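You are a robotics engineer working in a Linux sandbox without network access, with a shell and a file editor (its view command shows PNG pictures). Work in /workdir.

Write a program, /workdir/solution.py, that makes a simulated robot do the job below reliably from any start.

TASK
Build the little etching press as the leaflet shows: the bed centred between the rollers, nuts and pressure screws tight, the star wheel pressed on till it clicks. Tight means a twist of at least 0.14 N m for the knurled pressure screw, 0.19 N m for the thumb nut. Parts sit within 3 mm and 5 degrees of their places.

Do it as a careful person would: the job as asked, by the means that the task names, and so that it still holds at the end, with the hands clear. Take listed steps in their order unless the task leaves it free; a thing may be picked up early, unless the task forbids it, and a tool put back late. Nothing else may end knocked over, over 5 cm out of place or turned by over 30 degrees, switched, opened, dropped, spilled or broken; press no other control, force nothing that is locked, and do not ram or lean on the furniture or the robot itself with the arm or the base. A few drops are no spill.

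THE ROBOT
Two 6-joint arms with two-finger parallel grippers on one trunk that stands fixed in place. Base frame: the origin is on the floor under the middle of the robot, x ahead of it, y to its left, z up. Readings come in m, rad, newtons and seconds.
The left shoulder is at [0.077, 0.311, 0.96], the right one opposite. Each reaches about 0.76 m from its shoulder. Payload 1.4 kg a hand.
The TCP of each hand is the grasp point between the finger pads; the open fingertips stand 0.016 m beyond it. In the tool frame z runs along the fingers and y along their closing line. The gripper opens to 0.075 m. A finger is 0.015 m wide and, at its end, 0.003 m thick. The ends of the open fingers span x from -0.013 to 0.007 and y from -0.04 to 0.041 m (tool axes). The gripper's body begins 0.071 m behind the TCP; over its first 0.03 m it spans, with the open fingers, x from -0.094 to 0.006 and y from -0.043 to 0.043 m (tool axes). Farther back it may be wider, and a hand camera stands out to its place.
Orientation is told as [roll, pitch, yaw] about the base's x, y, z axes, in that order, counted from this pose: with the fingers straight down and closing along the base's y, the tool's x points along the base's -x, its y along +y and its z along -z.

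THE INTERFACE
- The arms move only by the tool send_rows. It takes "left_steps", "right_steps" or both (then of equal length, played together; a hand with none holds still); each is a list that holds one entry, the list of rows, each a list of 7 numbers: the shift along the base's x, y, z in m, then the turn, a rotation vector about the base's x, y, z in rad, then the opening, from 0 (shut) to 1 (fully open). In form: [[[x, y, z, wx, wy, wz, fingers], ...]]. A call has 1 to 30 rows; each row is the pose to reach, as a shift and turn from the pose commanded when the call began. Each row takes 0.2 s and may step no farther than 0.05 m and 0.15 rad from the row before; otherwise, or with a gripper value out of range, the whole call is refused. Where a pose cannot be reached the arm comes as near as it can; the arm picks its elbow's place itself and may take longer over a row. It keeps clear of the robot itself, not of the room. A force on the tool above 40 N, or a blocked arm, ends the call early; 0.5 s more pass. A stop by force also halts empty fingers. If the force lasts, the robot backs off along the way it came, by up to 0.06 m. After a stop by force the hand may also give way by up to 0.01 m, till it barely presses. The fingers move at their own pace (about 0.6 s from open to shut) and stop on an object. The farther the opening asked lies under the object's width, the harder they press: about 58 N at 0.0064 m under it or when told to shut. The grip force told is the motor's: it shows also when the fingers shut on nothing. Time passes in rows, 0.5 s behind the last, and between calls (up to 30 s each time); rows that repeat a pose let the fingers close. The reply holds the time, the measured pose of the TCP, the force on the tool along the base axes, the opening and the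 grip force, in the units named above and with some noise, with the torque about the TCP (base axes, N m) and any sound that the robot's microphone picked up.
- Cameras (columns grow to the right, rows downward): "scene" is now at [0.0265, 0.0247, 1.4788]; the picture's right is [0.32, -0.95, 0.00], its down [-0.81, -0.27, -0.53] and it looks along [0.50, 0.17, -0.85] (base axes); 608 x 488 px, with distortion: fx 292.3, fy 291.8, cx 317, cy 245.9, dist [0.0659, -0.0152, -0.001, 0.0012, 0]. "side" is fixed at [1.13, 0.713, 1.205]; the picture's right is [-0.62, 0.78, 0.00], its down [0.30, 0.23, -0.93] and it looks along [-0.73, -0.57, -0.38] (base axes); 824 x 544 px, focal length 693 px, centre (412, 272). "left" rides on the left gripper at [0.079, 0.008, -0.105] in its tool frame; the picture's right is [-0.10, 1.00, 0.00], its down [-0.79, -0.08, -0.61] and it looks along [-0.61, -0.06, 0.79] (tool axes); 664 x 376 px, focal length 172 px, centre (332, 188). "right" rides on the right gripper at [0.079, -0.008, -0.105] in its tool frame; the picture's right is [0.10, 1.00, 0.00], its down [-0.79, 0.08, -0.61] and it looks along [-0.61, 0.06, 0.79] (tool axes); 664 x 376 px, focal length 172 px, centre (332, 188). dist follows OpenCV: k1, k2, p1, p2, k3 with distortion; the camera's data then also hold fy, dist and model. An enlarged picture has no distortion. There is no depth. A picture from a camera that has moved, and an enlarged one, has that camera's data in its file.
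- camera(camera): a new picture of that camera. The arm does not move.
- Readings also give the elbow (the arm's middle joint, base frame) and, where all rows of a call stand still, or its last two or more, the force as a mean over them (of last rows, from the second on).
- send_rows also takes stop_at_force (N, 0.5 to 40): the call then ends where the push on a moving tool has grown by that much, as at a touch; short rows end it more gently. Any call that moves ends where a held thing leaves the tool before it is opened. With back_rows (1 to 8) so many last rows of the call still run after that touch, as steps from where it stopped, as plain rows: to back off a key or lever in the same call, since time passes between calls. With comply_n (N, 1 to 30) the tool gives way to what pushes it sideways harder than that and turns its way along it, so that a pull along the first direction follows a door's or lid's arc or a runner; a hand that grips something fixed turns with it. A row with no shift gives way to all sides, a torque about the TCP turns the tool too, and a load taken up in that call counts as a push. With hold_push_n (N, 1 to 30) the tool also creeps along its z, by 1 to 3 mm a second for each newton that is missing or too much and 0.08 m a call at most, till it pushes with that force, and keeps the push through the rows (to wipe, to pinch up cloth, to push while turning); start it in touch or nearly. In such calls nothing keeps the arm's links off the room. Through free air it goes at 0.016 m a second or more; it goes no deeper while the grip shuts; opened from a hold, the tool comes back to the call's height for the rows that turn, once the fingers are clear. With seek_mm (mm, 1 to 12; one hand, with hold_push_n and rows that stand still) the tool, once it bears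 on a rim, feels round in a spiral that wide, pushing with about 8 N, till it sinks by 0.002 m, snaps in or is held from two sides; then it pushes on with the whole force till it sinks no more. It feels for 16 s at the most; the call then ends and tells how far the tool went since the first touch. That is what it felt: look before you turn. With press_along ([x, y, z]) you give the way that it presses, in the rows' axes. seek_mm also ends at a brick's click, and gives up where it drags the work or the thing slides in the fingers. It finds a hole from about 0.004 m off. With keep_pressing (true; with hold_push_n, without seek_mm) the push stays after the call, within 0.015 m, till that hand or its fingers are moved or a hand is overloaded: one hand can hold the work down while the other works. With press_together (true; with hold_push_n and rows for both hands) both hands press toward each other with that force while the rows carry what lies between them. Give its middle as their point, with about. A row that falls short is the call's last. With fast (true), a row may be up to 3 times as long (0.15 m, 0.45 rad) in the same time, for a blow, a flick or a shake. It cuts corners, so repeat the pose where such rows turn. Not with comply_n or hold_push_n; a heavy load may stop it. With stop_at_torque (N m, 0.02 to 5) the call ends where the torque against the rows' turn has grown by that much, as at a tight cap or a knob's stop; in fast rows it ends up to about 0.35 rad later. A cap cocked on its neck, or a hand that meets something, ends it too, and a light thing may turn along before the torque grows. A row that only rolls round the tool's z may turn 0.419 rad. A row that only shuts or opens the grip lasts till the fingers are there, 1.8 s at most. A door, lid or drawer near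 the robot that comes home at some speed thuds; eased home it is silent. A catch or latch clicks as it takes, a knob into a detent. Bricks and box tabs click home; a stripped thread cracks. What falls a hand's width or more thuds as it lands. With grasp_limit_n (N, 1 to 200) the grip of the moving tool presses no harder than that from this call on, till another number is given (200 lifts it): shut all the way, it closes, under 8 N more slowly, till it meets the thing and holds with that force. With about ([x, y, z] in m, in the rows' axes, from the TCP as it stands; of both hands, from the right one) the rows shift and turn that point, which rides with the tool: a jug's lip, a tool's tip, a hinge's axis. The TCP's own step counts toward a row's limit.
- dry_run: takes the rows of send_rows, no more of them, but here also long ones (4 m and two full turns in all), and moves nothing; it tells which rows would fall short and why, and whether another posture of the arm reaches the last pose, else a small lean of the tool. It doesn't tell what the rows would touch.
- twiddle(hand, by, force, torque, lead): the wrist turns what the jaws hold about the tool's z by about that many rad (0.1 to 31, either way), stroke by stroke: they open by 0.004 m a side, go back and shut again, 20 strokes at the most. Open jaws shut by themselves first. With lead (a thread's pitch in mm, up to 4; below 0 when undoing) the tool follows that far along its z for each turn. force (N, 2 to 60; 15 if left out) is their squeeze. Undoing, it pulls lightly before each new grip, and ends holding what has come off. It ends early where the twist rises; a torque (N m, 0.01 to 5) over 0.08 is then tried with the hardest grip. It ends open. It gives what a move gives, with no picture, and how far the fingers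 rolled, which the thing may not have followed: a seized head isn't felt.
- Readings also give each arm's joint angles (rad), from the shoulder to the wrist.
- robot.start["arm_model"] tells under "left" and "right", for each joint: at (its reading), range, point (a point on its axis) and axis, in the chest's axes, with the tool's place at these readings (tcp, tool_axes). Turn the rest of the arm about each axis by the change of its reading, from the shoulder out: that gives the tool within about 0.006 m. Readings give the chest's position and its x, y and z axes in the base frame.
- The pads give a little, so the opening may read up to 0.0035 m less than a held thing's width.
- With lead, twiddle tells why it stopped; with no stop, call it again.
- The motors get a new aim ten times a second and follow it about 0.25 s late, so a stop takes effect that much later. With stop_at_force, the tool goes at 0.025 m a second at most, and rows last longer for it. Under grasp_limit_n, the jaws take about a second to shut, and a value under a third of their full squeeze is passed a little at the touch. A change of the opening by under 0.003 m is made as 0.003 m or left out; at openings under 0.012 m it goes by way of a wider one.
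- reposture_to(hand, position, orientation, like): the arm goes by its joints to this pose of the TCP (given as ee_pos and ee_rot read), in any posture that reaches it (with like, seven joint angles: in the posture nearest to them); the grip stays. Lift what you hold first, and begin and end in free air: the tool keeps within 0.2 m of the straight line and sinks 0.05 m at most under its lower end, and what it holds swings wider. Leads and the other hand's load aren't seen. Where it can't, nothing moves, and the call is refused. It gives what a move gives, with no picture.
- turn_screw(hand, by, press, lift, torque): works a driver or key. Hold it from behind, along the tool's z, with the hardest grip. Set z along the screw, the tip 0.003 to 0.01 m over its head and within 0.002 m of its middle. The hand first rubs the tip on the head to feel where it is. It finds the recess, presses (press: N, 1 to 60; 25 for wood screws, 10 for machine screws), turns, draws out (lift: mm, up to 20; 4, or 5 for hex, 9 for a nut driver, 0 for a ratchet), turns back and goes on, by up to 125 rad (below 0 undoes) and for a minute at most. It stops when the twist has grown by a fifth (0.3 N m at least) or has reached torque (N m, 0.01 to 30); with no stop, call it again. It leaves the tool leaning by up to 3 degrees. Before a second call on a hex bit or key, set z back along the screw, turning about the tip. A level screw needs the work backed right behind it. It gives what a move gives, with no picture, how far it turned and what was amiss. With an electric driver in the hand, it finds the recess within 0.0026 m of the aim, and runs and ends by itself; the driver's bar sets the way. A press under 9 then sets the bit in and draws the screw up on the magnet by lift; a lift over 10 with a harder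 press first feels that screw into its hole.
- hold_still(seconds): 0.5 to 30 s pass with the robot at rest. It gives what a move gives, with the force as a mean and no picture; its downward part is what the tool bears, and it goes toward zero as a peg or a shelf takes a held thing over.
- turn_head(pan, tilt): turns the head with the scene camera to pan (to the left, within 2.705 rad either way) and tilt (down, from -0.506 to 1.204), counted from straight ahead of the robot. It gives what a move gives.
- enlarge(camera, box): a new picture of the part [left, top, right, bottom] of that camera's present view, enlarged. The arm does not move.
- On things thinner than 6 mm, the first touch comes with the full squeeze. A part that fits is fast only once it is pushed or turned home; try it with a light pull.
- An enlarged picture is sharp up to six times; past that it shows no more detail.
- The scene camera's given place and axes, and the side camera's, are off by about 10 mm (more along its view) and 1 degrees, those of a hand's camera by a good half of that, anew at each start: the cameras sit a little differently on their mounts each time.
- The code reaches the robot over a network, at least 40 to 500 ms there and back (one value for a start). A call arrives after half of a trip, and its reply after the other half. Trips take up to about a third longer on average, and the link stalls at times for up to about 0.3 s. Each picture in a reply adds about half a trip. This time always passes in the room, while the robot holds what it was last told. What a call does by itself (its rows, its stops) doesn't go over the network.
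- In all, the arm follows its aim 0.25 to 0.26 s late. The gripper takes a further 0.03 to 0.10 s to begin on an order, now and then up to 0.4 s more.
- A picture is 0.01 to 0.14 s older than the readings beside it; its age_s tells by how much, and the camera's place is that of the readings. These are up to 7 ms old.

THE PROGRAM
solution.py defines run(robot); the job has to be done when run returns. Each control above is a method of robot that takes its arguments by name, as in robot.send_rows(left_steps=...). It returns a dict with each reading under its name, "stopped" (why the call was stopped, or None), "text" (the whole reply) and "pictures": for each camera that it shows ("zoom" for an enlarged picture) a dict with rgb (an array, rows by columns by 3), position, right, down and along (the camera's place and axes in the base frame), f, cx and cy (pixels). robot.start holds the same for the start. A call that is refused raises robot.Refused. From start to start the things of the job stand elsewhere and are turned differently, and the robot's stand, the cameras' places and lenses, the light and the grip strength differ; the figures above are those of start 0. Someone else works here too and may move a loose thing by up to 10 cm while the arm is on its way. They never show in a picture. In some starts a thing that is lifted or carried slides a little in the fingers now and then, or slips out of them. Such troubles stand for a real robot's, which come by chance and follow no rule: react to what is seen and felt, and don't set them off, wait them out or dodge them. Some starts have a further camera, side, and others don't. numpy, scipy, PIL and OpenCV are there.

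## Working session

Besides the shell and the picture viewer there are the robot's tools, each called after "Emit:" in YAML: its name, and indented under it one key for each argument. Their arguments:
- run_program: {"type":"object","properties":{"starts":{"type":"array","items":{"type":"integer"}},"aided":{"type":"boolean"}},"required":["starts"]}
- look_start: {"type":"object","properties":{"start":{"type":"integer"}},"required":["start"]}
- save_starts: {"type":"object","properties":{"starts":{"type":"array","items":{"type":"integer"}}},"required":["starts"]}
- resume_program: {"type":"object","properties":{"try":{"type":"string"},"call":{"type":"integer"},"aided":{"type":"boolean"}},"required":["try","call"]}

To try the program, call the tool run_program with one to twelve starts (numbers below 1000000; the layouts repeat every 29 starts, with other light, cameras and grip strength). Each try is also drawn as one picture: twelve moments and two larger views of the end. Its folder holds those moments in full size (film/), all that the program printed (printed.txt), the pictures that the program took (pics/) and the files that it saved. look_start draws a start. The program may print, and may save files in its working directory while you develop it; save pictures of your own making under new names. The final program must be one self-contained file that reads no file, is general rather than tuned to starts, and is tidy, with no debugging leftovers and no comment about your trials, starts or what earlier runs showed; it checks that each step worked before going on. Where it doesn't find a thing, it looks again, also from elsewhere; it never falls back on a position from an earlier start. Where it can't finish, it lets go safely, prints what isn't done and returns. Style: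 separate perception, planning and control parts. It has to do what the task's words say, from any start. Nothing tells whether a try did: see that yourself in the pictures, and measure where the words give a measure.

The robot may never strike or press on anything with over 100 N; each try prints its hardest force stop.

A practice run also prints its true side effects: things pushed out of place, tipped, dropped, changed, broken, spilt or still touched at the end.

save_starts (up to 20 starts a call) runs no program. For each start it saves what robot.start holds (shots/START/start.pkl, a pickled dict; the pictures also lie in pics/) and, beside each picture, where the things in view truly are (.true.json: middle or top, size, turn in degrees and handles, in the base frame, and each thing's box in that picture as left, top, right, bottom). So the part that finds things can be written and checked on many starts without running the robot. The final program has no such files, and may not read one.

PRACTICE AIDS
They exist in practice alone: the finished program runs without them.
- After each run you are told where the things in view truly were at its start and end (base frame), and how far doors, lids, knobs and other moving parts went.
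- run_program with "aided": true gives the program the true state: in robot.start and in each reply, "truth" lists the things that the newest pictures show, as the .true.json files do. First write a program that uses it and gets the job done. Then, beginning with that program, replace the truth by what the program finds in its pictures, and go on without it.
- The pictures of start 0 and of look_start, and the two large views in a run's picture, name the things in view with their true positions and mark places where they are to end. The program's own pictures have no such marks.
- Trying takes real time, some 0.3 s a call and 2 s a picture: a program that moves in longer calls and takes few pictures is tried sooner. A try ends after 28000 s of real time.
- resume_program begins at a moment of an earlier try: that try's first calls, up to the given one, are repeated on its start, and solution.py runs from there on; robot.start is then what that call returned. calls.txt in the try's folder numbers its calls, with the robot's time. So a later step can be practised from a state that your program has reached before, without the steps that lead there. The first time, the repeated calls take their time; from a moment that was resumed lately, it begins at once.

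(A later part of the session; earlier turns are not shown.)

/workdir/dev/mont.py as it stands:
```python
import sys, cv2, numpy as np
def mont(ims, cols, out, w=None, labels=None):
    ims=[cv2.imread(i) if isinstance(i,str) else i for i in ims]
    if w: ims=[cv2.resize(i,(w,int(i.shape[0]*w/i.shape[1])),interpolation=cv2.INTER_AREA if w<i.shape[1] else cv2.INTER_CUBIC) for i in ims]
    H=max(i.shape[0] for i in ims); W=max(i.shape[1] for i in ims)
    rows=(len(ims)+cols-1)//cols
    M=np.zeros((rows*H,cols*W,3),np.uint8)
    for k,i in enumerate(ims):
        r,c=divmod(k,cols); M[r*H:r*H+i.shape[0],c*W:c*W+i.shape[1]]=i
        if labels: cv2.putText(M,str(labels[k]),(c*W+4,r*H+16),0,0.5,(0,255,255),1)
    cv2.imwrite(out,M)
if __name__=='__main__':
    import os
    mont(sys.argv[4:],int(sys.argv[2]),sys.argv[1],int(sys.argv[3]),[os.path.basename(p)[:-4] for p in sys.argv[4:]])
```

```bash
cd /workdir; cat shots/0/pics/000_scene.true.json | head -c 1500; echo; python3 - <<'E'
import json,glob,pickle,os
for s in range(20):
    T={}
    for f in glob.glob(f'shots/{s}/pics/*.true.json'):
        d=json.load(open(f))
        if isinstance(d,dict): d=d.get('things',d)
        for t in d: T[(t['name'],tuple(t['centre']))]=t
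    st=pickle.load(open(f'shots/{s}/start.pkl','rb'))
    print(s,list(st['pictures']),st['head pan, tilt'],st['chest position'],st['left_ee_pos'],st['right_ee_pos'],len(T))
    print('   ',' '.join(f"{k[0].split()[-1][:3] if 'roller' not in k[0] else k[0][:4]}({k[1][0]:.2f},{k[1][1]:.2f},{t['yaw']:.0f})" for k,t in sorted(T.items())), [t['size'] for k,t in T.items() if k[0]=='press stand'],[t['foot_top_z'] for k,t in T.items() if k[0]=='press stand'])
E
python3 dev/mont.py dev/v/a.png 4 480 $(for i in 1 2 3 4 5 6 7 8 9 10 11 12; do echo shots/$i/pics/000_scene.png; done)
```

```text
{"time_s": 0.0, "things": [{"name": "press stand", "centre": [0.424, 0.134, 0.825], "size": [0.132, 0.224, 0.17], "yaw": 95.0, "tilt": 0, "foot_top_z": [0.74, 0.91], "box": [290, 206, 355, 300]}, {"name": "long drive roller", "centre": [0.345, 0.425, 0.765], "size": [0.036, 0.036, 0.156], "yaw": 6.0, "tilt": 90, "foot_top_z": [0.747, 0.783], "box": [191, 236, 241, 260]}, {"name": "short pressure roller", "centre": [0.422, 0.432, 0.765], "size": [0.036, 0.036, 0.132], "yaw": 167.0, "tilt": 90, "foot_top_z": [0.747, 0.783], "box": [206, 217, 247, 238]}, {"name": "press bed", "centre": [0.495, 0.295, 0.751], "size": [0.101, 0.22, 0.022], "yaw": -90.0, "tilt": 0, "foot_top_z": [0.74, 0.762], "box": [249, 194, 307, 260]}, {"name": "bearing block", "centre": [0.317, -0.131, 0.754], "size": [0.023, 0.026, 0.028], "yaw": -45.0, "tilt": 0, "foot_top_z": [0.74, 0.767], "box": [402, 315, 419, 331]}, {"name": "bridge", "centre": [0.649, 0.407, 0.748], "size": [0.022, 0.11, 0.016], "yaw": -15.0, "tilt": 0, "foot_top_z": [0.74, 0.756], "box": [252, 172, 282, 191]}, {"name": "bearing block", "centre": [0.497, -0.239, 0.754], "size": [0.023, 0.026, 0.028], "yaw": -16.0, "tilt": 0, "foot_top_z": [0.74, 0.767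], "box": [454, 268, 469, 282]}, {"name": "bridge", "centre": [0.523, 0.562, 0.748], "size": [0.022, 0.11, 0.016], "yaw": 83.0, "tilt": 0, "foot_top_z": [0.74, 0.756], "box": [193, 182, 219, 210]}, {"name": "knurled pressure screw", "centre": [0.611, -0.204, 0.768], "size": [0.029, 0.029, 
0 ['scene', 'right', 'left', 'side'] [0.328, 1.016] [0.0002, -0.0002, 0.9599] [0.257, 0.458, 1.0294] [0.2641, -0.4608, 1.0271] 16
    blo(0.32,-0.13,-45) blo(0.50,-0.24,-16) bri(0.52,0.56,83) bri(0.65,0.41,-15) scr(0.60,-0.26,-98) scr(0.61,-0.20,-98) long(0.34,0.42,6) bed(0.49,0.29,-90) sta(0.42,0.13,95) roll(0.38,0.43,-94) shor(0.42,0.43,167) whe(0.51,-0.05,-39) nut(0.37,-0.07,-68) nut(0.39,-0.13,-110) nut(0.43,-0.18,-81) nut(0.44,-0.26,-118) [[0.132, 0.224, 0.17]] [[0.74, 0.91]]
1 ['scene', 'right', 'left', 'side'] [-0.044, 1.04] [-0.0, 0.0, 0.9601] [0.2875, 0.4194, 0.9877] [0.3334, -0.2097, 0.9899] 16
    blo(0.33,-0.05,11) blo(0.33,-0.41,56) bri(0.59,0.51,154) bri(0.61,0.37,-118) scr(0.58,-0.32,-75) scr(0.59,-0.37,-75) long(0.38,0.36,-11) bed(0.49,0.20,-90) sta(0.53,0.06,-91) roll(0.42,0.36,-111) shor(0.46,0.35,150) whe(0.57,-0.18,-63) nut(0.35,-0.23,-109) nut(0.45,-0.27,-60) nut(0.45,-0.19,-99) nut(0.52,-0.39,121) [[0.132, 0.224, 0.17]] [[0.74, 0.91]]
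2 ['scene', 'right', 'left', 'side'] [0.19, 1.045] [-0.0001, -0.0002, 0.9599] [0.2666, 0.4532, 0.9857] [0.2911, -0.1597, 1.0118] 16
    blo(0.31,0.17,-104) blo(0.34,0.01,121) bri(0.63,0.34,-7) bri(0.66,0.23,45) scr(0.64,-0.16,-128) scr(0.67,-0.11,-128) long(0.48,0.41,29) bed(0.47,0.24,-95) sta(0.51,0.08,-81) roll(0.51,0.44,-72) shor(0.55,0.45,-171) whe(0.48,-0.10,-174) nut(0.33,-0.31,-91) nut(0.36,-0.08,-114) nut(0.38,-0.20,84) nut(0.48,-0.32,-57) [[0.132, 0.224, 0.17]] [[0.74, 0.91]]
3 ['scene', 'right', 'left', 'side'] [0.255, 1.056] [-0.0001, 0.0002, 0.96] [0.298, 0.1519, 0.9912] [0.2921, -0.1595, 0.9911] 16
    blo(0.37,0.14,-155) blo(0.68,-0.16,66) bri(0.54,0.41,116) bri(0.69,0.28,-136) scr(0.60,-0.25,-58) scr(0.63,-0.30,-58) long(0.34,0.44,-6) bed(0.48,0.28,-99) sta(0.56,0.09,79) roll(0.38,0.44,-106) shor(0.42,0.43,155) whe(0.47,-0.11,-78) nut(0.32,-0.19,-122) nut(0.34,-0.13,-110) nut(0.35,-0.24,-53) nut(0.43,-0.27,-86) [[0.132, 0.224, 0.17]] [[0.74, 0.91]]
4 ['scene', 'right', 'left', 'side'] [0.01, 1.005] [0.0003, 0.0, 0.96] [0.3093, 0.1229, 0.9903] [0.2919, -0.1574, 1.0152] 16
    blo(0.32,0.01,-49) blo(0.39,-0.45,28) bri(0.62,0.46,160) bri(0.68,0.11,152) scr(0.56,-0.39,-98) scr(0.56,-0.33,-98) long(0.38,0.36,8) bed(0.48,0.18,-94) sta(0.47,0.04,-86) roll(0.42,0.38,-92) shor(0.46,0.37,169) whe(0.56,-0.15,-44) nut(0.32,-0.25,-120) nut(0.38,-0.23,-61) nut(0.43,-0.23,-88) nut(0.47,-0.30,83) [[0.132, 0.224, 0.17]] [[0.74, 0.91]]
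5 ['scene', 'right', 'left', 'side'] [0.185, 0.983] [-0.0001, -0.0001, 0.96] [0.2925, 0.1595, 0.9901] [0.2733, -0.4511, 1.0159] 16
    blo(0.38,-0.01,40) blo(0.68,-0.04,-37) bri(0.36,0.38,18) bri(0.69,0.20,1) scr(0.71,-0.16,-69) scr(0.73,-0.21,-69) long(0.45,0.44,15) bed(0.54,0.29,-88) sta(0.54,0.15,-88) roll(0.49,0.46,-85) shor(0.53,0.46,176) whe(0.55,-0.04,-159) nut(0.40,-0.10,-101) nut(0.54,-0.26,-67) nut(0.56,-0.17,-74) nut(0.60,-0.26,-67) [[0.132, 0.224, 0.17]] [[0.74, 0.91]]
6 ['scene', 'right', 'left', 'side'] [0.026, 1.018] [-0.0, -0.0001, 0.9601] [0.2928, 0.4161, 0.9879] [0.3158, -0.2354, 0.9901] 16
    blo(0.37,-0.08,-96) blo(0.40,-0.41,57) bri(0.64,0.16,-162) bri(0.69,0.29,111) scr(0.52,-0.32,-70) scr(0.54,-0.38,-70) long(0.48,0.38,24) bed(0.45,0.21,-84) sta(0.45,0.03,-93) roll(0.52,0.40,-76) shor(0.55,0.40,-176) whe(0.55,-0.18,-35) nut(0.32,-0.22,-73) nut(0.37,-0.30,-93) nut(0.43,-0.20,-113) nut(0.44,-0.26,-77) [[0.132, 0.224, 0.17]] [[0.74, 0.91]]
7 ['scene', 'right', 'left', 'side'] [0.175, 0.963] [0.0, 0.0, 0.9601] [0.3093, 0.1267, 0.9893] [0.3326, -0.2112, 0.99] 16
    blo(0.32,-0.23,115) blo(0.59,-0.27,109) bri(0.54,0.56,55) bri(0.61,0.41,-35) scr(0.54,-0.28,-91) scr(0.54,-0.22,-91) long(0.38,0.41,0) bed(0.46,0.24,-102) sta(0.53,0.08,-87) hol(0.54,-0.25,-91) shor(0.45,0.41,160) whe(0.59,-0.12,-178) nut(0.38,-0.23,-95) nut(0.38,-0.16,-93) nut(0.43,-0.14,-83) nut(0.43,-0.32,-83) [[0.132, 0.224, 0.17]] [[0.74, 0.91]]
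8 ['scene', 'right', 'left', 'side'] [-0.023, 0.929] [0.0001, -0.0001, 0.96] [0.3042, 0.3856, 0.9896] [0.2785, -0.2818, 0.9892] 16
    blo(0.33,-0.23,-1) blo(0.34,0.01,77) bri(0.56,0.45,-25) bri(0.63,0.16,-154) scr(0.55,-0.36,-77) scr(0.56,-0.42,-77) long(0.38,0.35,-20) bed(0.45,0.14,-97) sta(0.50,-0.03,-92) roll(0.41,0.34,-120) shor(0.45,0.32,141) whe(0.49,-0.20,-46) nut(0.35,-0.40,-98) nut(0.39,-0.34,110) nut(0.44,-0.33,-96) nut(0.45,-0.45,-58) [[0.132, 0.224, 0.17]] [[0.74, 0.91]]
9 ['scene', 'right', 'left', 'side'] [0.119, 1.005] [-0.0001, -0.0, 0.9598] [0.2797, 0.4355, 0.9873] [0.3296, -0.2158, 0.9894] 16
    blo(0.37,-0.32,84) blo(0.38,0.04,-92) bri(0.59,0.47,39) bri(0.77,0.45,-104) scr(0.56,-0.21,-80) scr(0.57,-0.27,-80) long(0.39,0.40,12) bed(0.52,0.23,-88) sta(0.58,0.08,-85) roll(0.42,0.41,-89) shor(0.46,0.41,172) whe(0.62,-0.10,-1) nut(0.36,-0.21,-97) nut(0.43,-0.30,-69) nut(0.47,-0.14,178) nut(0.50,-0.27,-70) [[0.132, 0.224, 0.17]] [[0.74, 0.91]]
10 ['scene', 'right', 'left', 'side'] [0.063, 1.059] [0.0001, -0.0, 0.9602] [0.315, 0.1165, 0.9893] [0.2886, -0.1668, 0.9891] 16
    blo(0.39,-0.41,-73) blo(0.61,-0.01,133) bri(0.51,0.36,113) bri(0.64,0.14,-13) scr(0.49,-0.35,-99) scr(0.50,-0.29,-99) long(0.29,0.35,-2) bed(0.41,0.19,-92) sta(0.40,0.04,-98) roll(0.33,0.36,-102) shor(0.37,0.35,159) whe(0.42,-0.15,-50) nut(0.26,-0.14,-110) nut(0.29,-0.30,-98) nut(0.37,-0.28,-92) nut(0.38,-0.36,-62) [[0.132, 0.224, 0.17]] [[0.74, 0.91]]
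11 ['scene', 'right', 'left', 'side'] [0.255, 0.951] [-0.0, -0.0001, 0.96] [0.2945, 0.156, 1.0129] [0.2815, -0.4313, 0.9871] 16
    blo(0.32,0.14,109) blo(0.32,-0.20,46) bri(0.66,0.26,-21) bri(0.73,0.45,-9) scr(0.55,-0.26,-70) scr(0.57,-0.31,-70) long(0.48,0.44,-12) bed(0.48,0.25,-91) sta(0.49,0.10,-99) hol(0.56,-0.29,-70) shor(0.55,0.42,148) whe(0.58,-0.10,-44) nut(0.34,-0.07,-84) nut(0.38,-0.21,157) nut(0.39,-0.15,174) nut(0.44,-0.20,-61) [[0.132, 0.224, 0.17]] [[0.74, 0.91]]
12 ['scene', 'right', 'left', 'side'] [0.126, 0.997] [-0.0001, -0.0001, 0.96] [0.2824, 0.4307, 0.9882] [0.2931, -0.1567, 1.0277] 16
    blo(0.39,-0.10,-33) blo(0.53,-0.34,172) bri(0.54,0.36,20) bri(0.67,0.35,-143) scr(0.64,-0.29,-80) scr(0.65,-0.35,-80) long(0.34,0.37,8) bed(0.49,0.19,-96) sta(0.56,0.03,93) roll(0.38,0.38,-92) shor(0.42,0.38,169) whe(0.53,-0.14,-45) nut(0.32,-0.24,-89) nut(0.37,-0.27,9) nut(0.40,-0.19,-16) nut(0.42,-0.38,-102) [[0.132, 0.224, 0.17]] [[0.74, 0.91]]
13 ['scene', 'right', 'left', 'side'] [0.307, 0.977] [0.0, -0.0, 0.9599] [0.2414, 0.4883, 0.9898] [0.2825, -0.4368, 1.011] 16
    blo(0.35,0.11,-119) blo(0.42,0.09,30) bri(0.68,0.53,78) bri(0.70,0.33,-2) scr(0.67,-0.20,-58) scr(0.70,-0.25,-58) long(0.43,0.46,48) bed(0.49,0.31,-95) sta(0.62,0.14,-96) roll(0.45,0.49,-53) shor(0.48,0.51,-152) whe(0.55,-0.04,-41) nut(0.38,-0.17,-10) nut(0.39,-0.22,-80) nut(0.43,-0.05,-72) nut(0.47,-0.28,-107) [[0.132, 0.224, 0.17]] [[0.74, 0.91]]
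14 ['scene', 'right', 'left', 'side'] [-0.04, 1.1] [-0.0001, -0.0002, 0.9599] [0.3006, 0.3923, 0.9889] [0.3101, -0.2423, 0.9906] 16
    blo(0.34,0.04,-147) blo(0.41,-0.43,157) bri(0.66,0.24,-5) bri(0.73,0.31,-26) scr(0.54,-0.36,-83) scr(0.55,-0.42,-83) long(0.45,0.31,-15) bed(0.48,0.14,-88) sta(0.50,-0.01,97) roll(0.49,0.30,-116) shor(0.52,0.28,145) whe(0.58,-0.22,-49) nut(0.34,-0.36,175) nut(0.39,-0.17,-111) nut(0.39,-0.32,-116) nut(0.44,-0.36,-85) [[0.132, 0.224, 0.17]] [[0.74, 0.91]]
15 ['scene', 'right', 'left', 'side'] [0.234, 1.004] [-0.0, -0.0001, 0.9601] [0.2955, 0.1553, 1.0151] [0.3089, -0.1367, 0.9959] 16
    blo(0.41,-0.05,156) blo(0.66,0.12,-77) bri(0.55,0.49,165) bri(0.56,0.35,76) scr(0.58,-0.24,-77) scr(0.59,-0.30,-77) long(0.35,0.39,22) bed(0.52,0.26,-90) sta(0.45,0.09,-95) roll(0.39,0.41,-78) shor(0.43,0.42,-177) whe(0.55,-0.10,-51) nut(0.40,-0.20,-76) nut(0.40,-0.27,-164) nut(0.41,-0.12,-80) nut(0.48,-0.28,-62) [[0.132, 0.224, 0.17]] [[0.74, 0.91]]
16 ['scene', 'right', 'left', 'side'] [-0.021, 0.915] [0.0001, 0.0002, 0.96] [0.2878, 0.4164, 0.9886] [0.3004, -0.255, 0.9898] 16
    blo(0.32,0.10,90) blo(0.51,-0.46,-115) bri(0.54,0.41,-3) bri(0.66,0.25,-166) scr(0.56,-0.36,-99) scr(0.56,-0.30,-99) long(0.39,0.39,-2) bed(0.49,0.20,-84) sta(0.54,0.05,-92) roll(0.43,0.39,-102) shor(0.46,0.38,159) whe(0.44,-0.12,-157) nut(0.31,-0.16,-89) nut(0.44,-0.26,-85) nut(0.55,-0.22,-84) nut(0.57,-0.17,-110) [[0.132, 0.224, 0.17]] [[0.74, 0.91]]
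17 ['scene', 'right', 'left', 'side'] [-0.159, 0.869] [0.0, 0.0001, 0.9601] [0.2946, 0.4068, 0.9882] [0.3207, -0.2293, 0.9905] 16
    blo(0.42,-0.10,33) blo(0.49,-0.20,125) bri(0.73,0.45,25) bri(0.79,0.31,77) scr(0.69,-0.43,-96) scr(0.70,-0.37,-96) long(0.49,0.32,9) bed(0.53,0.16,-94) sta(0.58,-0.02,-97) roll(0.53,0.33,-91) shor(0.57,0.33,169) whe(0.66,-0.24,-39) nut(0.41,-0.35,-103) nut(0.46,-0.33,-117) nut(0.51,-0.30,-98) nut(0.56,-0.42,-96) [[0.132, 0.224, 0.17]] [[0.74, 0.91]]
18 ['scene', 'right', 'left', 'side'] [0.255, 0.965] [-0.0001, -0.0001, 0.9601] [0.2393, 0.4891, 1.017] [0.2813, -0.4327, 0.9881] 16
    blo(0.36,0.03,83) blo(0.37,0.09,84) bri(0.65,0.38,137) bri(0.72,0.27,137) scr(0.61,-0.28,-90) scr(0.61,-0.22,-90) long(0.40,0.48,9) bed(0.46,0.31,-93) sta(0.54,0.15,-86) roll(0.44,0.49,-91) shor(0.48,0.49,170) whe(0.68,-0.02,-36) nut(0.36,-0.15,-95) nut(0.43,-0.12,-101) nut(0.45,-0.20,-59) nut(0.51,-0.14,-92) [[0.132, 0.224, 0.17]] [[0.74, 0.91]]
19 ['scene', 'right', 'left', 'side'] [0.246, 1.011] [0.0001, 0.0001, 0.96] [0.2823, 0.4343, 0.9868] [0.2776, -0.1852, 1.0207] 16
    blo(0.37,-0.08,-49) blo(0.51,-0.32,173) bri(0.61,0.54,-34) bri(0.64,0.31,-12) scr(0.62,-0.31,-107) scr(0.64,-0.25,-107) long(0.41,0.45,6) bed(0.43,0.24,-89) sta(0.52,0.10,-89) roll(0.44,0.45,-95) shor(0.48,0.45,166) whe(0.55,-0.10,105) nut(0.37,-0.28,-97) nut(0.39,-0.20,-33) nut(0.40,-0.13,-93) nut(0.45,-0.29,-75) [[0.132, 0.224, 0.17]] [[0.74, 0.91]]
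```

View /workdir/dev/v/a.png

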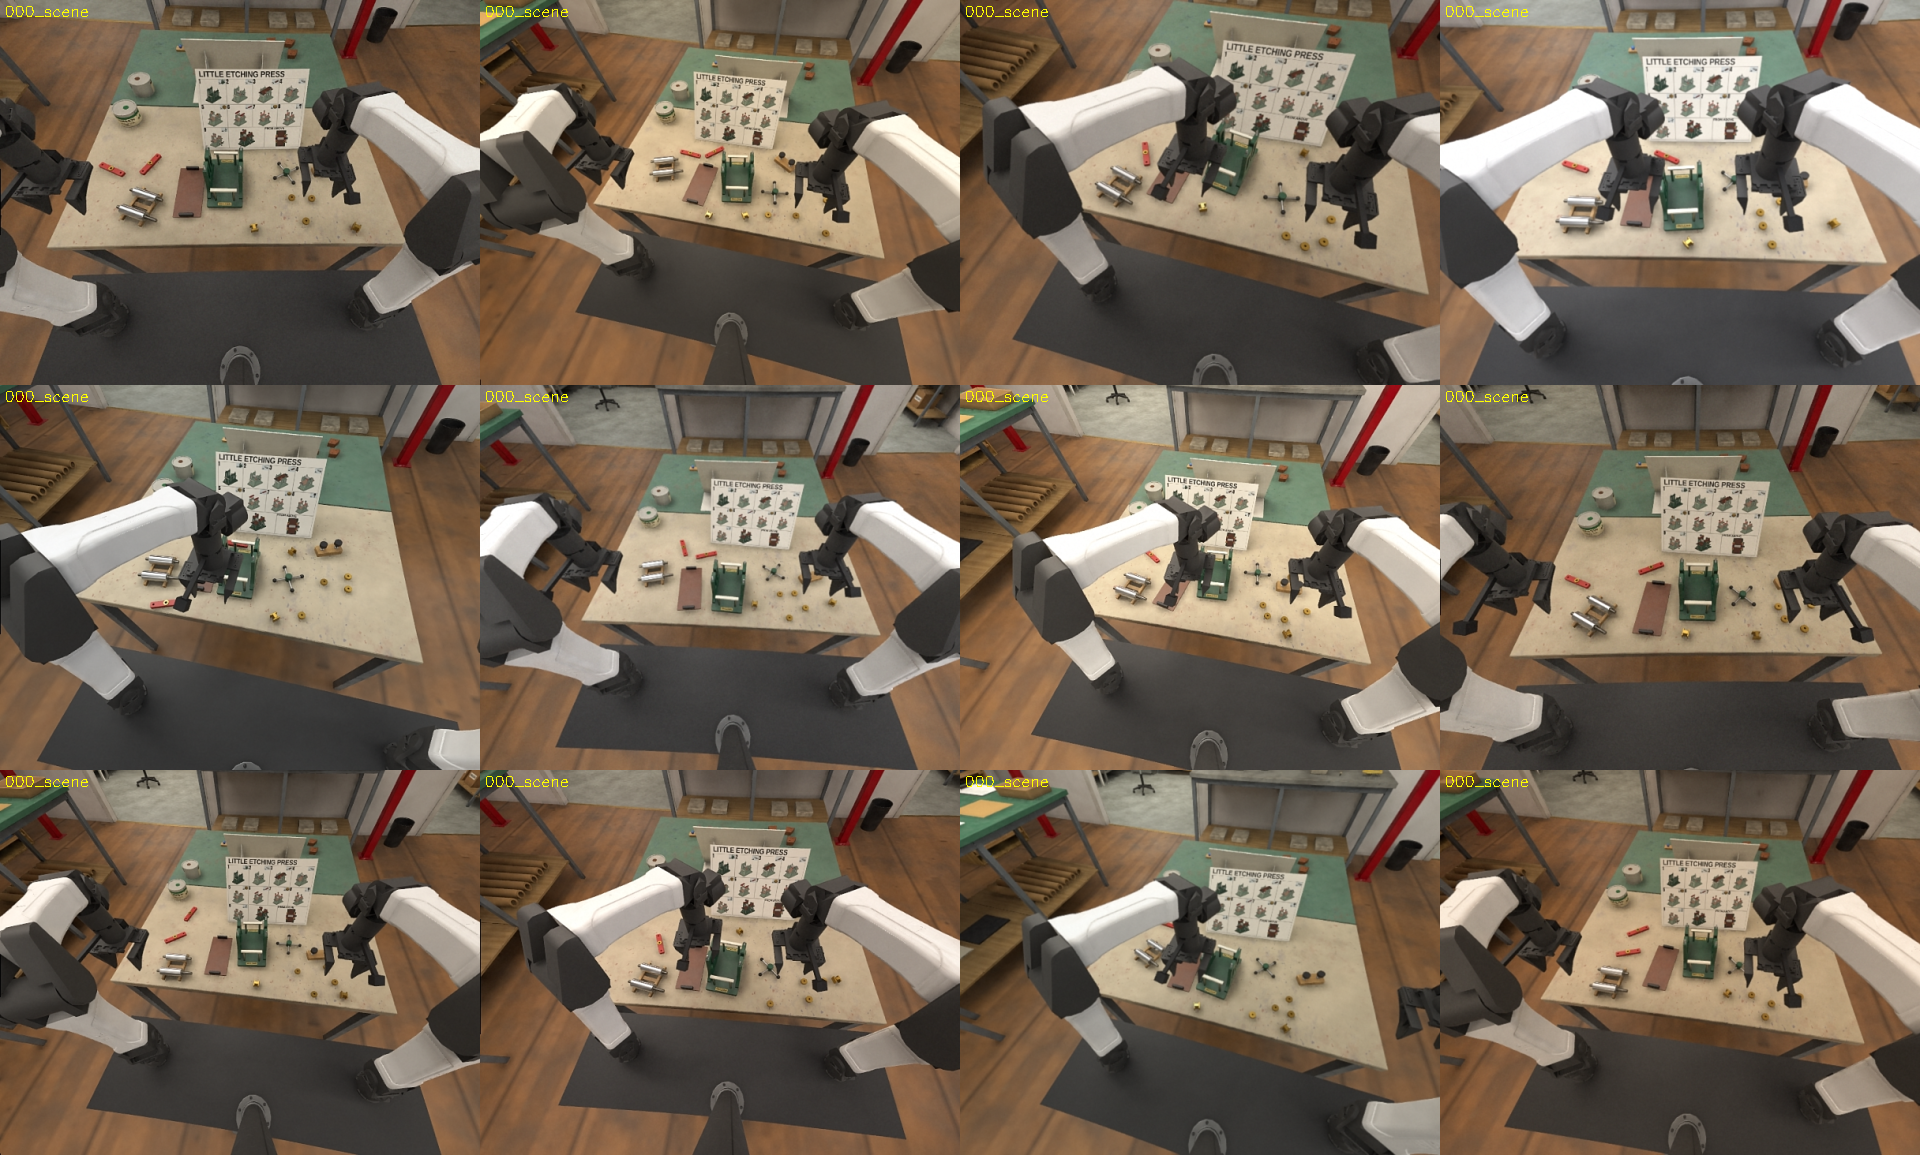

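```bash
cd /workdir; cat > dev/kin0.py <<'E'
import pickle,numpy as np
from scipy.spatial.transform import Rotation as Ro
for s in (0,1,5,13):
    st=pickle.load(open(f'shots/{s}/start.pkl','rb'))
    for h in ('left','right'):
        m=st['arm_model'][h]
        at=np.array(m['at']);P=np.array(m['point']);A=np.array(m['axis']);tcp=np.array(m['tcp']);R=np.array(m['tool_axes']).T
        # bring to q=0 except j3=pi/2,j5=pi/2
        q0=np.array([0,0,0,np.pi/2,np.pi/2,np.pi/2,0])
        P=P.copy();A=A.copy()
        for j in range(7):
            if j==2: continue
            r=Ro.from_rotvec(A[j]/np.linalg.norm(A[j])*(q0[j]-at[j])).as_matrix()
            for k in range(j+1,7):
                P[k]=P[j]+r@(P[k]-P[j]);A[k]=r@A[k]
            tcp=P[j]+r@(tcp-P[j]);R=r@R
        np.set_printoptions(precision=4,suppress=True,linewidth=200)
        print(s,h,P[[0,1,3,4,5,6]].round(4).tolist(),tcp.round(4))
        if s==0: print(A.round(3).tolist(),R.round(3).tolist())
    print({k:(v['f'],v['rgb'].shape,v.get('dist')) for k,v in st['pictures'].items()},st['pictures']['scene']['position'], st['pictures']['side']['position'])
E
python3 dev/kin0.py; python3 - <<'E'
import json,glob,pickle,os
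for s in range(20,29):
    T={}
    for f in glob.glob(f'/workdir/shots/{s}/pics/*.true.json'):
        d=json.load(open(f))['things']
        for t in d: T[(t['name'],tuple(t['centre']))]=t
    print(s,' '.join(f"{k[0].split()[-1][:3] if 'roller' not in k[0] else k[0][:4]}({k[1][0]:.2f},{k[1][1]:.2f},{t['yaw']:.0f})" for k,t in sorted(T.items())))
E
```

```text
0 left [[0.06, 0.3, -0.0409], [0.08, 0.3, 0.0], [0.08, 0.3, 0.264], [0.325, 0.3, 0.324], [0.3645, 0.3, 0.2501], [0.325, 0.3, 0.2147]] [0.281  0.3    0.0837]
[[0.0, 0.0, -1.0], [0.0, 1.0, 0.0], [0.0, 0.0, 0.0], [0.0, 1.0, 0.0], [0.0, 1.0, 0.0], [1.0, -0.0, 0.0], [-0.0, 0.0, 1.0]] [[-1.0, 0.0, 0.0], [0.0, 1.0, -0.0], [-0.0, -0.0, -1.0]]
0 right [[0.06, -0.3, -0.0409], [0.08, -0.3, 0.0], [0.08, -0.3, 0.264], [0.325, -0.3, 0.324], [0.3645, -0.3, 0.25], [0.325, -0.3, 0.2147]] [ 0.281  -0.3     0.0837]
[[0.0, 0.0, 1.0], [0.0, 1.0, 0.0], [0.0, 0.0, 0.0], [0.0, 1.0, 0.0], [0.0, 1.0, 0.0], [-1.0, 0.0, -0.0], [0.0, 0.0, -1.0]] [[-1.0, 0.0, 0.0], [0.0, 1.0, 0.0], [-0.0, 0.0, -1.0]]
{'scene': (292.3, (488, 608, 3), array([ 0.0659, -0.0152, -0.001 ,  0.0012,  0.    ])), 'right': (172.4, (376, 664, 3), None), 'left': (172.4, (376, 664, 3), None), 'side': (693.2, (544, 824, 3), None)} [0.0265 0.0247 1.4788] [1.13  0.713 1.205]
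1 left [[0.06, 0.3, -0.0409], [0.08, 0.2999, 0.0], [0.08, 0.2999, 0.264], [0.3251, 0.3, 0.324], [0.3646, 0.3, 0.2501], [0.325, 0.3, 0.2147]] [0.2811 0.3    0.0837]
1 right [[0.06, -0.3, -0.0409], [0.08, -0.3, 0.0], [0.08, -0.3, 0.264], [0.325, -0.3, 0.324], [0.3645, -0.3001, 0.25], [0.325, -0.3, 0.2147]] [ 0.281  -0.3     0.0837]
{'scene': (283.8, (488, 608, 3), array([ 0.0659, -0.0152, -0.001 ,  0.0012,  0.    ])), 'right': (172.4, (376, 664, 3), None), 'left': (172.4, (376, 664, 3), None), 'side': (747.3, (544, 824, 3), None)} [ 0.0287 -0.0032  1.4771] [-0.0893 -0.808   1.0802]
5 left [[0.06, 0.3, -0.0409], [0.08, 0.3, 0.0], [0.08, 0.3, 0.264], [0.325, 0.3, 0.324], [0.3645, 0.3, 0.25], [0.325, 0.3, 0.2147]] [0.281  0.3    0.0837]
5 right [[0.06, -0.3, -0.0409], [0.08, -0.3, -0.0], [0.08, -0.3, 0.264], [0.325, -0.3, 0.324], [0.3646, -0.3, 0.25], [0.325, -0.3001, 0.2147]] [ 0.281  -0.3     0.0837]
{'scene': (287.1, (488, 608, 3), array([ 0.0659, -0.0152, -0.001 ,  0.0012,  0.    ])), 'right': (172.4, (376, 664, 3), None), 'left': (172.4, (376, 664, 3), None), 'side': (674.0, (544, 824, 3), None)} [0.0318 0.0146 1.4815] [ 0.8995 -0.7339  1.3067]
13 left [[0.06, 0.3, -0.0409], [0.08, 0.3, -0.0], [0.08, 0.3, 0.264], [0.325, 0.2999, 0.3239], [0.3645, 0.3001, 0.2499], [0.3251, 0.3, 0.2147]] [0.281  0.3    0.0837]
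13 right [[0.06, -0.3, -0.0409], [0.0799, -0.3, 0.0], [0.08, -0.2999, 0.264], [0.325, -0.3, 0.324], [0.3645, -0.3, 0.25], [0.325, -0.3, 0.2147]] [ 0.281  -0.3     0.0837]
{'scene': (275.8, (488, 608, 3), array([ 0.0659, -0.0152, -0.001 ,  0.0012,  0.    ])), 'right': (172.4, (376, 664, 3), None), 'left': (172.4, (376, 664, 3), None), 'side': (747.3, (544, 824, 3), None)} [0.0298 0.024  1.4818] [-0.0521  1.2924  1.2187]
20 blo(0.54,-0.09,90) blo(0.69,-0.21,144) bri(0.59,0.60,-162) bri(0.60,0.18,66) scr(0.46,-0.21,-79) scr(0.47,-0.26,-79) long(0.29,0.45,-2) bed(0.40,0.30,-89) sta(0.42,0.15,-89) roll(0.33,0.46,-103) shor(0.37,0.45,158) whe(0.40,-0.04,-54) nut(0.26,-0.11,-99) nut(0.27,-0.20,-108) nut(0.31,-0.25,-116) nut(0.37,-0.17,73)
21 blo(0.39,0.14,37) blo(0.49,-0.41,-115) bri(0.54,0.52,135) bri(0.73,0.06,170) scr(0.70,-0.28,-88) scr(0.70,-0.34,-88) long(0.47,0.34,-6) bed(0.54,0.19,-86) sta(0.55,0.04,-86) roll(0.51,0.34,-106) shor(0.54,0.34,155) whe(0.64,-0.14,-26) nut(0.40,-0.21,-52) nut(0.41,-0.35,29) nut(0.44,-0.23,-83) nut(0.48,-0.36,51)
22 blo(0.33,0.16,164) blo(0.65,0.09,98) bri(0.59,0.37,-61) bri(0.66,0.29,-83) scr(0.52,-0.27,-57) scr(0.55,-0.32,-57) long(0.42,0.41,46) bed(0.47,0.26,-90) sta(0.50,0.09,-84) hol(0.54,-0.29,-57) shor(0.47,0.46,-154) whe(0.57,-0.14,-41) nut(0.33,-0.29,-108) nut(0.34,-0.11,-74) nut(0.35,-0.19,-75) nut(0.43,-0.31,-112)
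23 blo(0.38,0.00,-39) blo(0.51,0.03,-96) bri(0.61,0.45,-97) bri(0.62,0.61,41) scr(0.59,-0.28,-101) scr(0.60,-0.22,-101) long(0.43,0.50,10) bed(0.60,0.31,-88) sta(0.52,0.13,-88) roll(0.47,0.51,-90) shor(0.50,0.51,171) whe(0.64,-0.09,-62) nut(0.43,-0.17,-54) nut(0.44,-0.06,168) nut(0.44,-0.28,-123) nut(0.51,-0.26,-108)
24 blo(0.36,-0.20,-180) blo(0.51,-0.40,-109) bri(0.64,0.36,92) bri(0.67,0.20,26) scr(0.61,-0.32,-81) scr(0.62,-0.37,-81) long(0.36,0.35,31) bed(0.48,0.19,-90) sta(0.43,0.03,-96) roll(0.39,0.37,-69) shor(0.43,0.39,-168) whe(0.62,-0.16,-49) nut(0.36,-0.28,-111) nut(0.41,-0.13,-76) nut(0.43,-0.19,5) nut(0.49,-0.25,-84)
25 blo(0.37,-0.18,-3) blo(0.62,-0.22,61) bri(0.40,0.39,159) bri(0.70,0.24,-27) scr(0.70,-0.20,-89) scr(0.70,-0.26,-89) long(0.51,0.38,41) bed(0.52,0.21,-90) sta(0.57,0.05,-95) roll(0.54,0.41,-60) shor(0.57,0.43,-159) whe(0.50,-0.14,-87) nut(0.40,-0.32,-97) nut(0.43,-0.25,-178) nut(0.54,-0.34,-70) nut(0.54,-0.29,-119)
26 blo(0.43,0.14,117) blo(0.54,-0.30,111) bri(0.37,0.33,176) bri(0.75,0.33,-102) scr(0.60,-0.27,-87) scr(0.60,-0.33,-87) long(0.51,0.42,-9) bed(0.53,0.25,-96) sta(0.59,0.08,-93) roll(0.55,0.42,-110) shor(0.58,0.40,151) whe(0.60,-0.11,-41) nut(0.37,-0.18,-101) nut(0.39,-0.30,84) nut(0.47,-0.29,-68) nut(0.47,-0.09,-103)
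27 blo(0.35,0.26,-73) blo(0.63,0.00,-88) bri(0.67,0.62,143) bri(0.70,0.42,69) scr(0.54,-0.23,-118) scr(0.57,-0.18,-118) long(0.45,0.53,-4) bed(0.51,0.37,-90) sta(0.52,0.20,-96) roll(0.49,0.53,-104) shor(0.52,0.52,157) whe(0.46,0.01,-57) nut(0.31,0.03,-82) nut(0.32,-0.13,-106) nut(0.39,-0.16,-79) nut(0.45,-0.14,-98)
28 blo(0.43,-0.00,-37) blo(0.53,-0.30,-163) bri(0.62,0.46,-28) bri(0.67,0.26,172) scr(0.65,-0.19,-57) scr(0.68,-0.24,-57) long(0.41,0.46,4) bed(0.52,0.30,-94) sta(0.43,0.15,94) roll(0.45,0.47,-96) shor(0.49,0.46,165) whe(0.58,-0.05,-31) nut(0.35,-0.11,-108) nut(0.39,-0.24,-91) nut(0.43,-0.10,23) nut(0.47,-0.18,-84)
```

```bash
cd /workdir; cat > solution.py <<'E'
import os,time,numpy as np
def run(robot):
    print(os.getcwd(), os.path.exists('/workdir/dev/mont.py'), os.cpu_count())
    t=time.process_time(); a=np.random.rand(1000,1000); 
    for i in range(10): a@a
    print('cpu',time.process_time()-t)
    def S(rows,**k):
        t=time.time()
        r=robot.send_rows(left_steps=[rows],**k)
        print('%.1f'%(time.time()-t),r['time_s'],r['left_ee_pos'],r['left_ee_rot'],r['left_contact_force'],r['left_gripper_width'],r['stopped'],list(r['pictures']))
        return r
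    r=S([[0.02*i,-0.02*i,-0.02*i,0,0,0,1] for i in range(1,6)])
    print(r['text'])
    r=S([[0,0,0,0,0,0,1]]*3)
    print(r['text'])
    for i in range(8): S([[0.001,0,0,0,0,0,1]])
    for i in range(8): S([[-0.001,0,0,0,0,0,1]])
    for i in range(6): S([[0,0.001,0,0,0,0,1]])
    for i in range(6): S([[0,-0.001,0,0,0,0,1]])
    for i in range(8): S([[0,0,0.001,0,0,0,1]])
    for i in range(8): S([[0,0,-0.001,0,0,0,1]])
    r=S([[0,0,0,0,0,0,1]]*30)
    r=robot.dry_run(left_steps=[[[0.3,0,0,0,0,0,1]]]); print(r)
    t=time.time();r=robot.camera(camera='left');print(time.time()-t,{k:v for k,v in r.items() if k!='pictures'})
    t=time.time();r=robot.enlarge(camera='left',box=[280,150,390,212]);print(time.time()-t,{k:v for k,v in r.items() if k!='pictures'})
    t=time.time();r=robot.hold_still(seconds=20);print(time.time()-t)
    t=time.time();r=robot.twiddle(hand='left',by=6,lead=1);print(time.time()-t,r['text'])
E
```

```text
(no output)
```

Emit:
run_program:
  starts: [0]

```text
start 0: the program ran to its end; ended at 81 s after 52 calls; force stops 0; side effects: none; picture: runs/004_start0/film.png
truly, at the start (base frame, m): press stand middle [0.424, 0.134, 0.825], turned 95.0 degrees; long drive roller middle [0.345, 0.425, 0.765], turned 6.0 degrees; short pressure roller middle [0.422, 0.432, 0.765], turned 167.0 degrees; press bed middle [0.495, 0.295, 0.751], turned -90.0 degrees; bearing block middle [0.317, -0.131, 0.754], turned -45.0 degrees; bridge middle [0.649, 0.407, 0.748], turned -15.0 degrees; bearing block middle [0.497, -0.239, 0.754], turned -16.0 degrees; bridge middle [0.523, 0.562, 0.748], turned 83.0 degrees; knurled pressure screw middle [0.611, -0.204, 0.768], turned -98.0 degrees; thumb nut middle [0.388, -0.128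, 0.747], turned -110.0 degrees; thumb nut middle [0.37, -0.072, 0.747], turned -68.0 degrees; knurled pressure screw middle [0.603, -0.263, 0.768], turned -98.0 degrees; thumb nut middle [0.426, -0.184, 0.747], turned -81.0 degrees; thumb nut middle [0.439, -0.259, 0.747], turned -118.0 degrees; star wheel middle [0.511, -0.046, 0.754], turned -39.0 degrees; roller cradle middle [0.384, 0.435, 0.747], turned -94.0 degrees
truly, at the end (base frame, m): press stand middle [0.424, 0.134, 0.825], turned 95.0 degrees; long drive roller middle [0.345, 0.425, 0.765], turned 6.0 degrees; short pressure roller middle [0.422, 0.432, 0.765], turned 167.0 degrees; press bed middle [0.495, 0.295, 0.751], turned -90.0 degrees; bearing block middle [0.317, -0.131, 0.754], turned -45.0 degrees; bridge middle [0.649, 0.407, 0.748], turned -15.0 degrees; bearing block middle [0.497, -0.239, 0.754], turned -16.0 degrees; bridge middle [0.523, 0.562, 0.748], turned 83.0 degrees; knurled pressure screw middle [0.611, -0.204, 0.768], turned -98.0 degrees; thumb nut middle [0.388, -0.128, 0.747], turned -110.0 degrees; thumb nut middle [0.37, -0.072, 0.747], turned -68.0 degrees; knurled pressure screw middle [0.603, -0.263, 0.768], turned -98.0 degrees; thumb nut middle [0.426, -0.184, 0.747], turned -81.0 degrees; thumb nut middle [0.439, -0.259, 0.747], turned -118.0 degrees; star wheel middle [0.511, -0.046, 0.754], turned -39.0 degrees; roller cradle middle [0.384, 0.435, 0.747], turned -94.0 degrees
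03] [-0.6, 0.4, -1.1] 0.0749 None []
0.4 37.3 [0.3562, 0.3587, 0.9292] [0.0, 0.016, 0.003] [-0.1, 0.9, 0.3] 0.0749 None []
0.4 38.3 [0.3549, 0.3586, 0.9292] [0.0, 0.019, 0.002] [0.5, 0.2, 0.1] 0.0749 None []
0.4 39.2 [0.3548, 0.3586, 0.9292] [0.0, 0.021, 0.002] [-0.1, -1.1, -0.4] 0.0749 None []
0.6 40.2 [0.3548, 0.3586, 0.9291] [0.0, 0.019, 0.002] [0.6, 0.0, -0.2] 0.0749 None []
0.4 41.1 [0.3548, 0.3586, 0.9291] [0.0, 0.019, 0.002] [-0.3, -0.4, 0.0] 0.0749 None []
0.4 42.1 [0.3548, 0.3586, 0.9291] [0.0, 0.019, 0.002] [0.5, 0.5, -0.5] 0.0749 None []
0.5 43.1 [0.3549, 0.3581, 0.9291] [0.0, 0.019, 0.002] [1.4, 1.0, -0.5] 0.0749 None []
0.4 44.0 [0.3554, 0.3582, 0.929] [0.0, 0.018, 0.002] [0.5, -0.4, 0.1] 0.0749 None []
0.4 45.0 [0.3563, 0.3583, 0.9288] [0.0, 0.014, 0.002] [1.2, 0.4, 0.9] 0.0749 None []
0.7 46.0 [0.3566, 0.3583, 0.9287] [0.0, 0.012, 0.002] [1.5, 0.1, 1.6] 0.0749 None []
2.6 52.8 [0.3566, 0.3583, 0.9287] [0.0, 0.012, 0.002] [1.8, 1.0, 0.6] 0.0749 None []
{'stopped': None, 'text': 'left hand would fall short: row 1 (row 1: joint 4 at its end (1 is at the shoulder); short by 0.164 m and 0.0 rad; no clear posture reaches the last pose from here)', 'left hand would fall short': 'row 1 (row 1: joint 4 at its end (1 is at the shoulder); short by 0.164 m and 0.0 rad; no clear posture reaches the last pose from here)', 'pictures': {}}
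0.45003604888916016 {'stopped': None, 'text': 'taken', 'taken': ''}
0.44462060928344727 {'stopped': None, 'text': '6.04 times; it has an f, cx and cy of its own', '6.04 times; it has an f, cx and cy of its own': ''}
7.28581690788269
2.96142840385437 time_s: 81.2
left_ee_pos: [0.3572, 0.3582, 0.9285]
left_ee_rot: [0.003, 0.01, 0.0]
left_contact_force: [2.3, 0.0, 0.4]
left_mean force: [1.6, 0.29, 0.41]
left_moment: [0.01, 0.02, 0.0]
left_gripper_width: 0.0
left_grasp_force: 24.1
left_joint angles: [-0.166, 0.307, 0.0, 1.676, 1.168, 1.576, -0.166]
left_elbow: [0.1592, 0.3162, 1.2121]
right_ee_pos: [0.2641, -0.4608, 1.027]
right_ee_rot: [-0.005, 0.0, -0.012]
right_contact_force: [0.1, -0.3, -0.6]
right_mean force: [0.2, 0.17, 0.06]
right_moment: [0.0, 0.03, -0.02]
right_gripper_width: 0.0749
right_grasp_force: 0.0
right_joint angles: [-0.574, 0.103, 0.0, 1.531, 1.506, 1.576, -0.562]
right_elbow: [0.1, -0.325, 1.223]
chest position: [0.0002, -0.0002, 0.9599]
chest axes: [[1.0, 0.0, 0.0], [0.0, 1.0, 0.0], [0.0, 0.0, 1.0]]
head pan, tilt: [0.328, 1.016]
fingers rolled: 0.0
strokes: 0
stopped: the jaws are shut, and hold nothing
```

```bash
cd /workdir; cat runs/002*/printed.txt | cut -c1-900
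```

```text
cat: 'runs/002*/printed.txt': No such file or directory
```

```bash
cd /workdir; ls runs; cat runs/004*/printed.txt | cut -c1-200 | grep -v '^right\|^chest\|^head' | head -70
```

```text
001_start0
004_start0
/workdir/runs/004_start0 True 2
cpu 0.28432705
1.0 2.0 [0.3552, 0.3587, 0.9349] [0.003, -0.002, -0.017] [0.0, -0.6, 0.1] 0.0749 None []
time_s: 2.0
left_ee_pos: [0.3552, 0.3587, 0.9349]
left_ee_rot: [0.003, -0.002, -0.017]
left_contact_force: [0.0, -0.6, 0.1]
left_moment: [0.06, 0.07, -0.03]
left_gripper_width: 0.0749
left_grasp_force: 0.1
left_joint angles: [-0.168, 0.284, 0.0, 1.677, 1.178, 1.574, -0.185]
left_elbow: [0.153, 0.3158, 1.213]
left joints allow a turn about the tool's z of: [1.92, -2.269]
0.6 3.3 [0.3579, 0.3581, 0.9345] [0.005, -0.012, -0.003] [-0.1, 0.8, 0.3] 0.0749 None []
time_s: 3.3
left_ee_pos: [0.3579, 0.3581, 0.9345]
left_ee_rot: [0.005, -0.012, -0.003]
left_contact_force: [-0.1, 0.8, 0.3]
left_mean force: [0.02, 0.21, 0.72]
left_moment: [-0.04, -0.01, -0.03]
left_gripper_width: 0.0749
left_grasp_force: 0.0
left_joint angles: [-0.166, 0.286, 0.0, 1.677, 1.168, 1.574, -0.169]
left_elbow: [0.153, 0.3158, 1.213]
left joints allow a turn about the tool's z of: [1.92, -2.269]
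0.5 4.3 [0.3578, 0.3584, 0.9346] [0.005, -0.012, -0.003] [-1.5, 0.4, 0.9] 0.0749 None []
0.5 5.3 [0.3578, 0.3582, 0.9338] [0.005, -0.009, -0.003] [-1.2, 0.0, 1.1] 0.0749 None []
0.9 6.2 [0.3579, 0.3582, 0.9328] [0.003, -0.005, -0.003] [-1.6, 0.0, -0.4] 0.0749 None []
0.5 7.2 [0.3579, 0.3581, 0.9319] [0.003, -0.002, -0.001] [-2.1, -0.6, -0.5] 0.0749 None []
0.5 8.1 [0.3577, 0.358, 0.9312] [0.004, 0.002, -0.002] [-1.3, 0.1, 0.0] 0.0749 None []
0.5 9.1 [0.3576, 0.3581, 0.9305] [0.002, 0.004, -0.002] [-1.6, -0.3, 0.0] 0.0749 None []
0.5 10.1 [0.3592, 0.3582, 0.9308] [0.002, 0.002, 0.0] [-2.1, -0.3, -0.4] 0.0749 None []
0.4 11.0 [0.3605, 0.3585, 0.9308] [0.004, 0.0, 0.0] [-2.1, 0.2, -0.5] 0.0749 None []
0.8 12.0 [0.3605, 0.3585, 0.9307] [0.004, 0.0, 0.0] [-2.1, 0.7, -0.5] 0.0749 None []
0.4 12.9 [0.3604, 0.3584, 0.9307] [0.004, 0.0, 0.002] [-1.3, 0.6, -0.7] 0.0749 None []
0.4 13.9 [0.3604, 0.3584, 0.9306] [0.004, 0.0, 0.002] [-0.7, 0.0, -0.8] 0.0749 None []
0.5 14.9 [0.3603, 0.3584, 0.9305] [0.004, 0.0, 0.002] [0.2, 1.0, -1.2] 0.0749 None []
0.4 15.9 [0.3603, 0.3584, 0.9305] [0.004, 0.0, 0.002] [1.0, 0.6, -0.4] 0.0749 None []
0.5 16.8 [0.3598, 0.3585, 0.9302] [0.004, 0.002, 0.002] [1.2, -0.1, -0.3] 0.0749 None []
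0.8 17.8 [0.3585, 0.3581, 0.9291] [0.002, 0.005, 0.002] [1.4, 0.4, 0.7] 0.0749 None []
0.4 18.7 [0.3585, 0.3581, 0.9291] [0.002, 0.005, 0.002] [1.6, -0.1, 0.4] 0.0749 None []
0.5 19.7 [0.3584, 0.3582, 0.9291] [0.002, 0.005, 0.002] [2.6, 0.3, 0.5] 0.0749 None []
0.4 20.7 [0.3582, 0.3586, 0.9289] [0.002, 0.005, 0.003] [2.2, 0.2, 0.3] 0.0749 None []
0.5 21.6 [0.3582, 0.3593, 0.9291] [0.002, 0.007, 0.005] [1.1, -0.1, 0.3] 0.0749 None []
0.4 22.6 [0.3581, 0.3594, 0.9291] [0.002, 0.007, 0.005] [2.1, 0.8, 0.8] 0.0749 None []
0.6 23.5 [0.3581, 0.3594, 0.9291] [0.002, 0.007, 0.005] [1.7, 0.3, 0.9] 0.0749 None []
0.4 24.5 [0.3577, 0.3607, 0.9291] [0.002, 0.007, 0.007] [0.5, -0.5, 0.4] 0.0749 None []
0.4 25.4 [0.3577, 0.3607, 0.9291] [0.002, 0.007, 0.007] [0.6, 0.5, -0.3] 0.0749 None []
0.4 26.4 [0.3576, 0.3605, 0.929] [0.002, 0.007, 0.007] [1.2, 0.2, 1.1] 0.0749 None []
0.4 27.3 [0.3574, 0.3596, 0.9286] [0.002, 0.009, 0.005] [0.3, 1.0, 0.4] 0.0749 None []
0.5 28.3 [0.3574, 0.3594, 0.9286] [0.002, 0.009, 0.003] [1.1, 0.6, 0.2] 0.0749 None []
0.7 29.4 [0.3577, 0.3591, 0.9285] [0.002, 0.009, 0.003] [0.2, 0.7, -0.4] 0.0749 None []
0.4 30.4 [0.3576, 0.359, 0.9284] [0.002, 0.009, 0.003] [0.7, -0.1, 1.2] 0.0749 None []
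0.4 31.4 [0.3577, 0.359, 0.9284] [0.002, 0.009, 0.002] [0.2, 0.5, 0.2] 0.0749 None []
0.4 32.4 [0.3577, 0.359, 0.9284] [0.002, 0.009, 0.002] [0.7, 0.5, 0.1] 0.0749 None []
0.4 33.5 [0.3577, 0.359, 0.9285] [0.002, 0.009, 0.002] [1.9, -0.9, -0.4] 0.0749 None []
0.6 34.4 [0.3576, 0.359, 0.9285] [0.002, 0.009, 0.002] [-0.3, -0.3, -0.6] 0.0749 None []
0.4 35.4 [0.3576, 0.359, 0.9285] [0.002, 0.009, 0.002] [0.7, 0.4, 0.3] 0.0749 None []
0.4 36.4 [0.3573, 0.359, 0.9288] [0.002, 0.01, 0.003] [-0.6, 0.4, -1.1] 0.0749 None []
0.4 37.3 [0.3562, 0.3587, 0.9292] [0.0, 0.016, 0.003] [-0.1, 0.9, 0.3] 0.0749 None []
0.4 38.3 [0.3549, 0.3586, 0.9292] [0.0, 0.019, 0.002] [0.5, 0.2, 0.1] 0.0749 None []
0.4 39.2 [0.3548, 0.3586, 0.9292] [0.0, 0.021, 0.002] [-0.1, -1.1, -0.4] 0.0749 None []
0.6 40.2 [0.3548, 0.3586, 0.9291] [0.0, 0.019, 0.002] [0.6, 0.0, -0.2] 0.0749 None []
0.4 41.1 [0.3548, 0.3586, 0.9291] [0.0, 0.019, 0.002] [-0.3, -0.4, 0.0] 0.0749 None []
0.4 42.1 [0.3548, 0.3586, 0.9291] [0.0, 0.019, 0.002] [0.5, 0.5, -0.5] 0.0749 None []
0.5 43.1 [0.3549, 0.3581, 0.9291] [0.0, 0.019, 0.002] [1.4, 1.0, -0.5] 0.0749 None []
0.4 44.0 [0.3554, 0.3582, 0.929] [0.0, 0.018, 0.002] [0.5, -0.4, 0.1] 0.0749 None []
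0.4 45.0 [0.3563, 0.3583, 0.9288] [0.0, 0.014, 0.002] [1.2, 0.4, 0.9] 0.0749 None []
0.7 46.0 [0.3566, 0.3583, 0.9287] [0.0, 0.012, 0.002] [1.5, 0.1, 1.6] 0.0749 None []
2.6 52.8 [0.3566, 0.3583, 0.9287] [0.0, 0.012, 0.002] [1.8, 1.0, 0.6] 0.0749 None []
```

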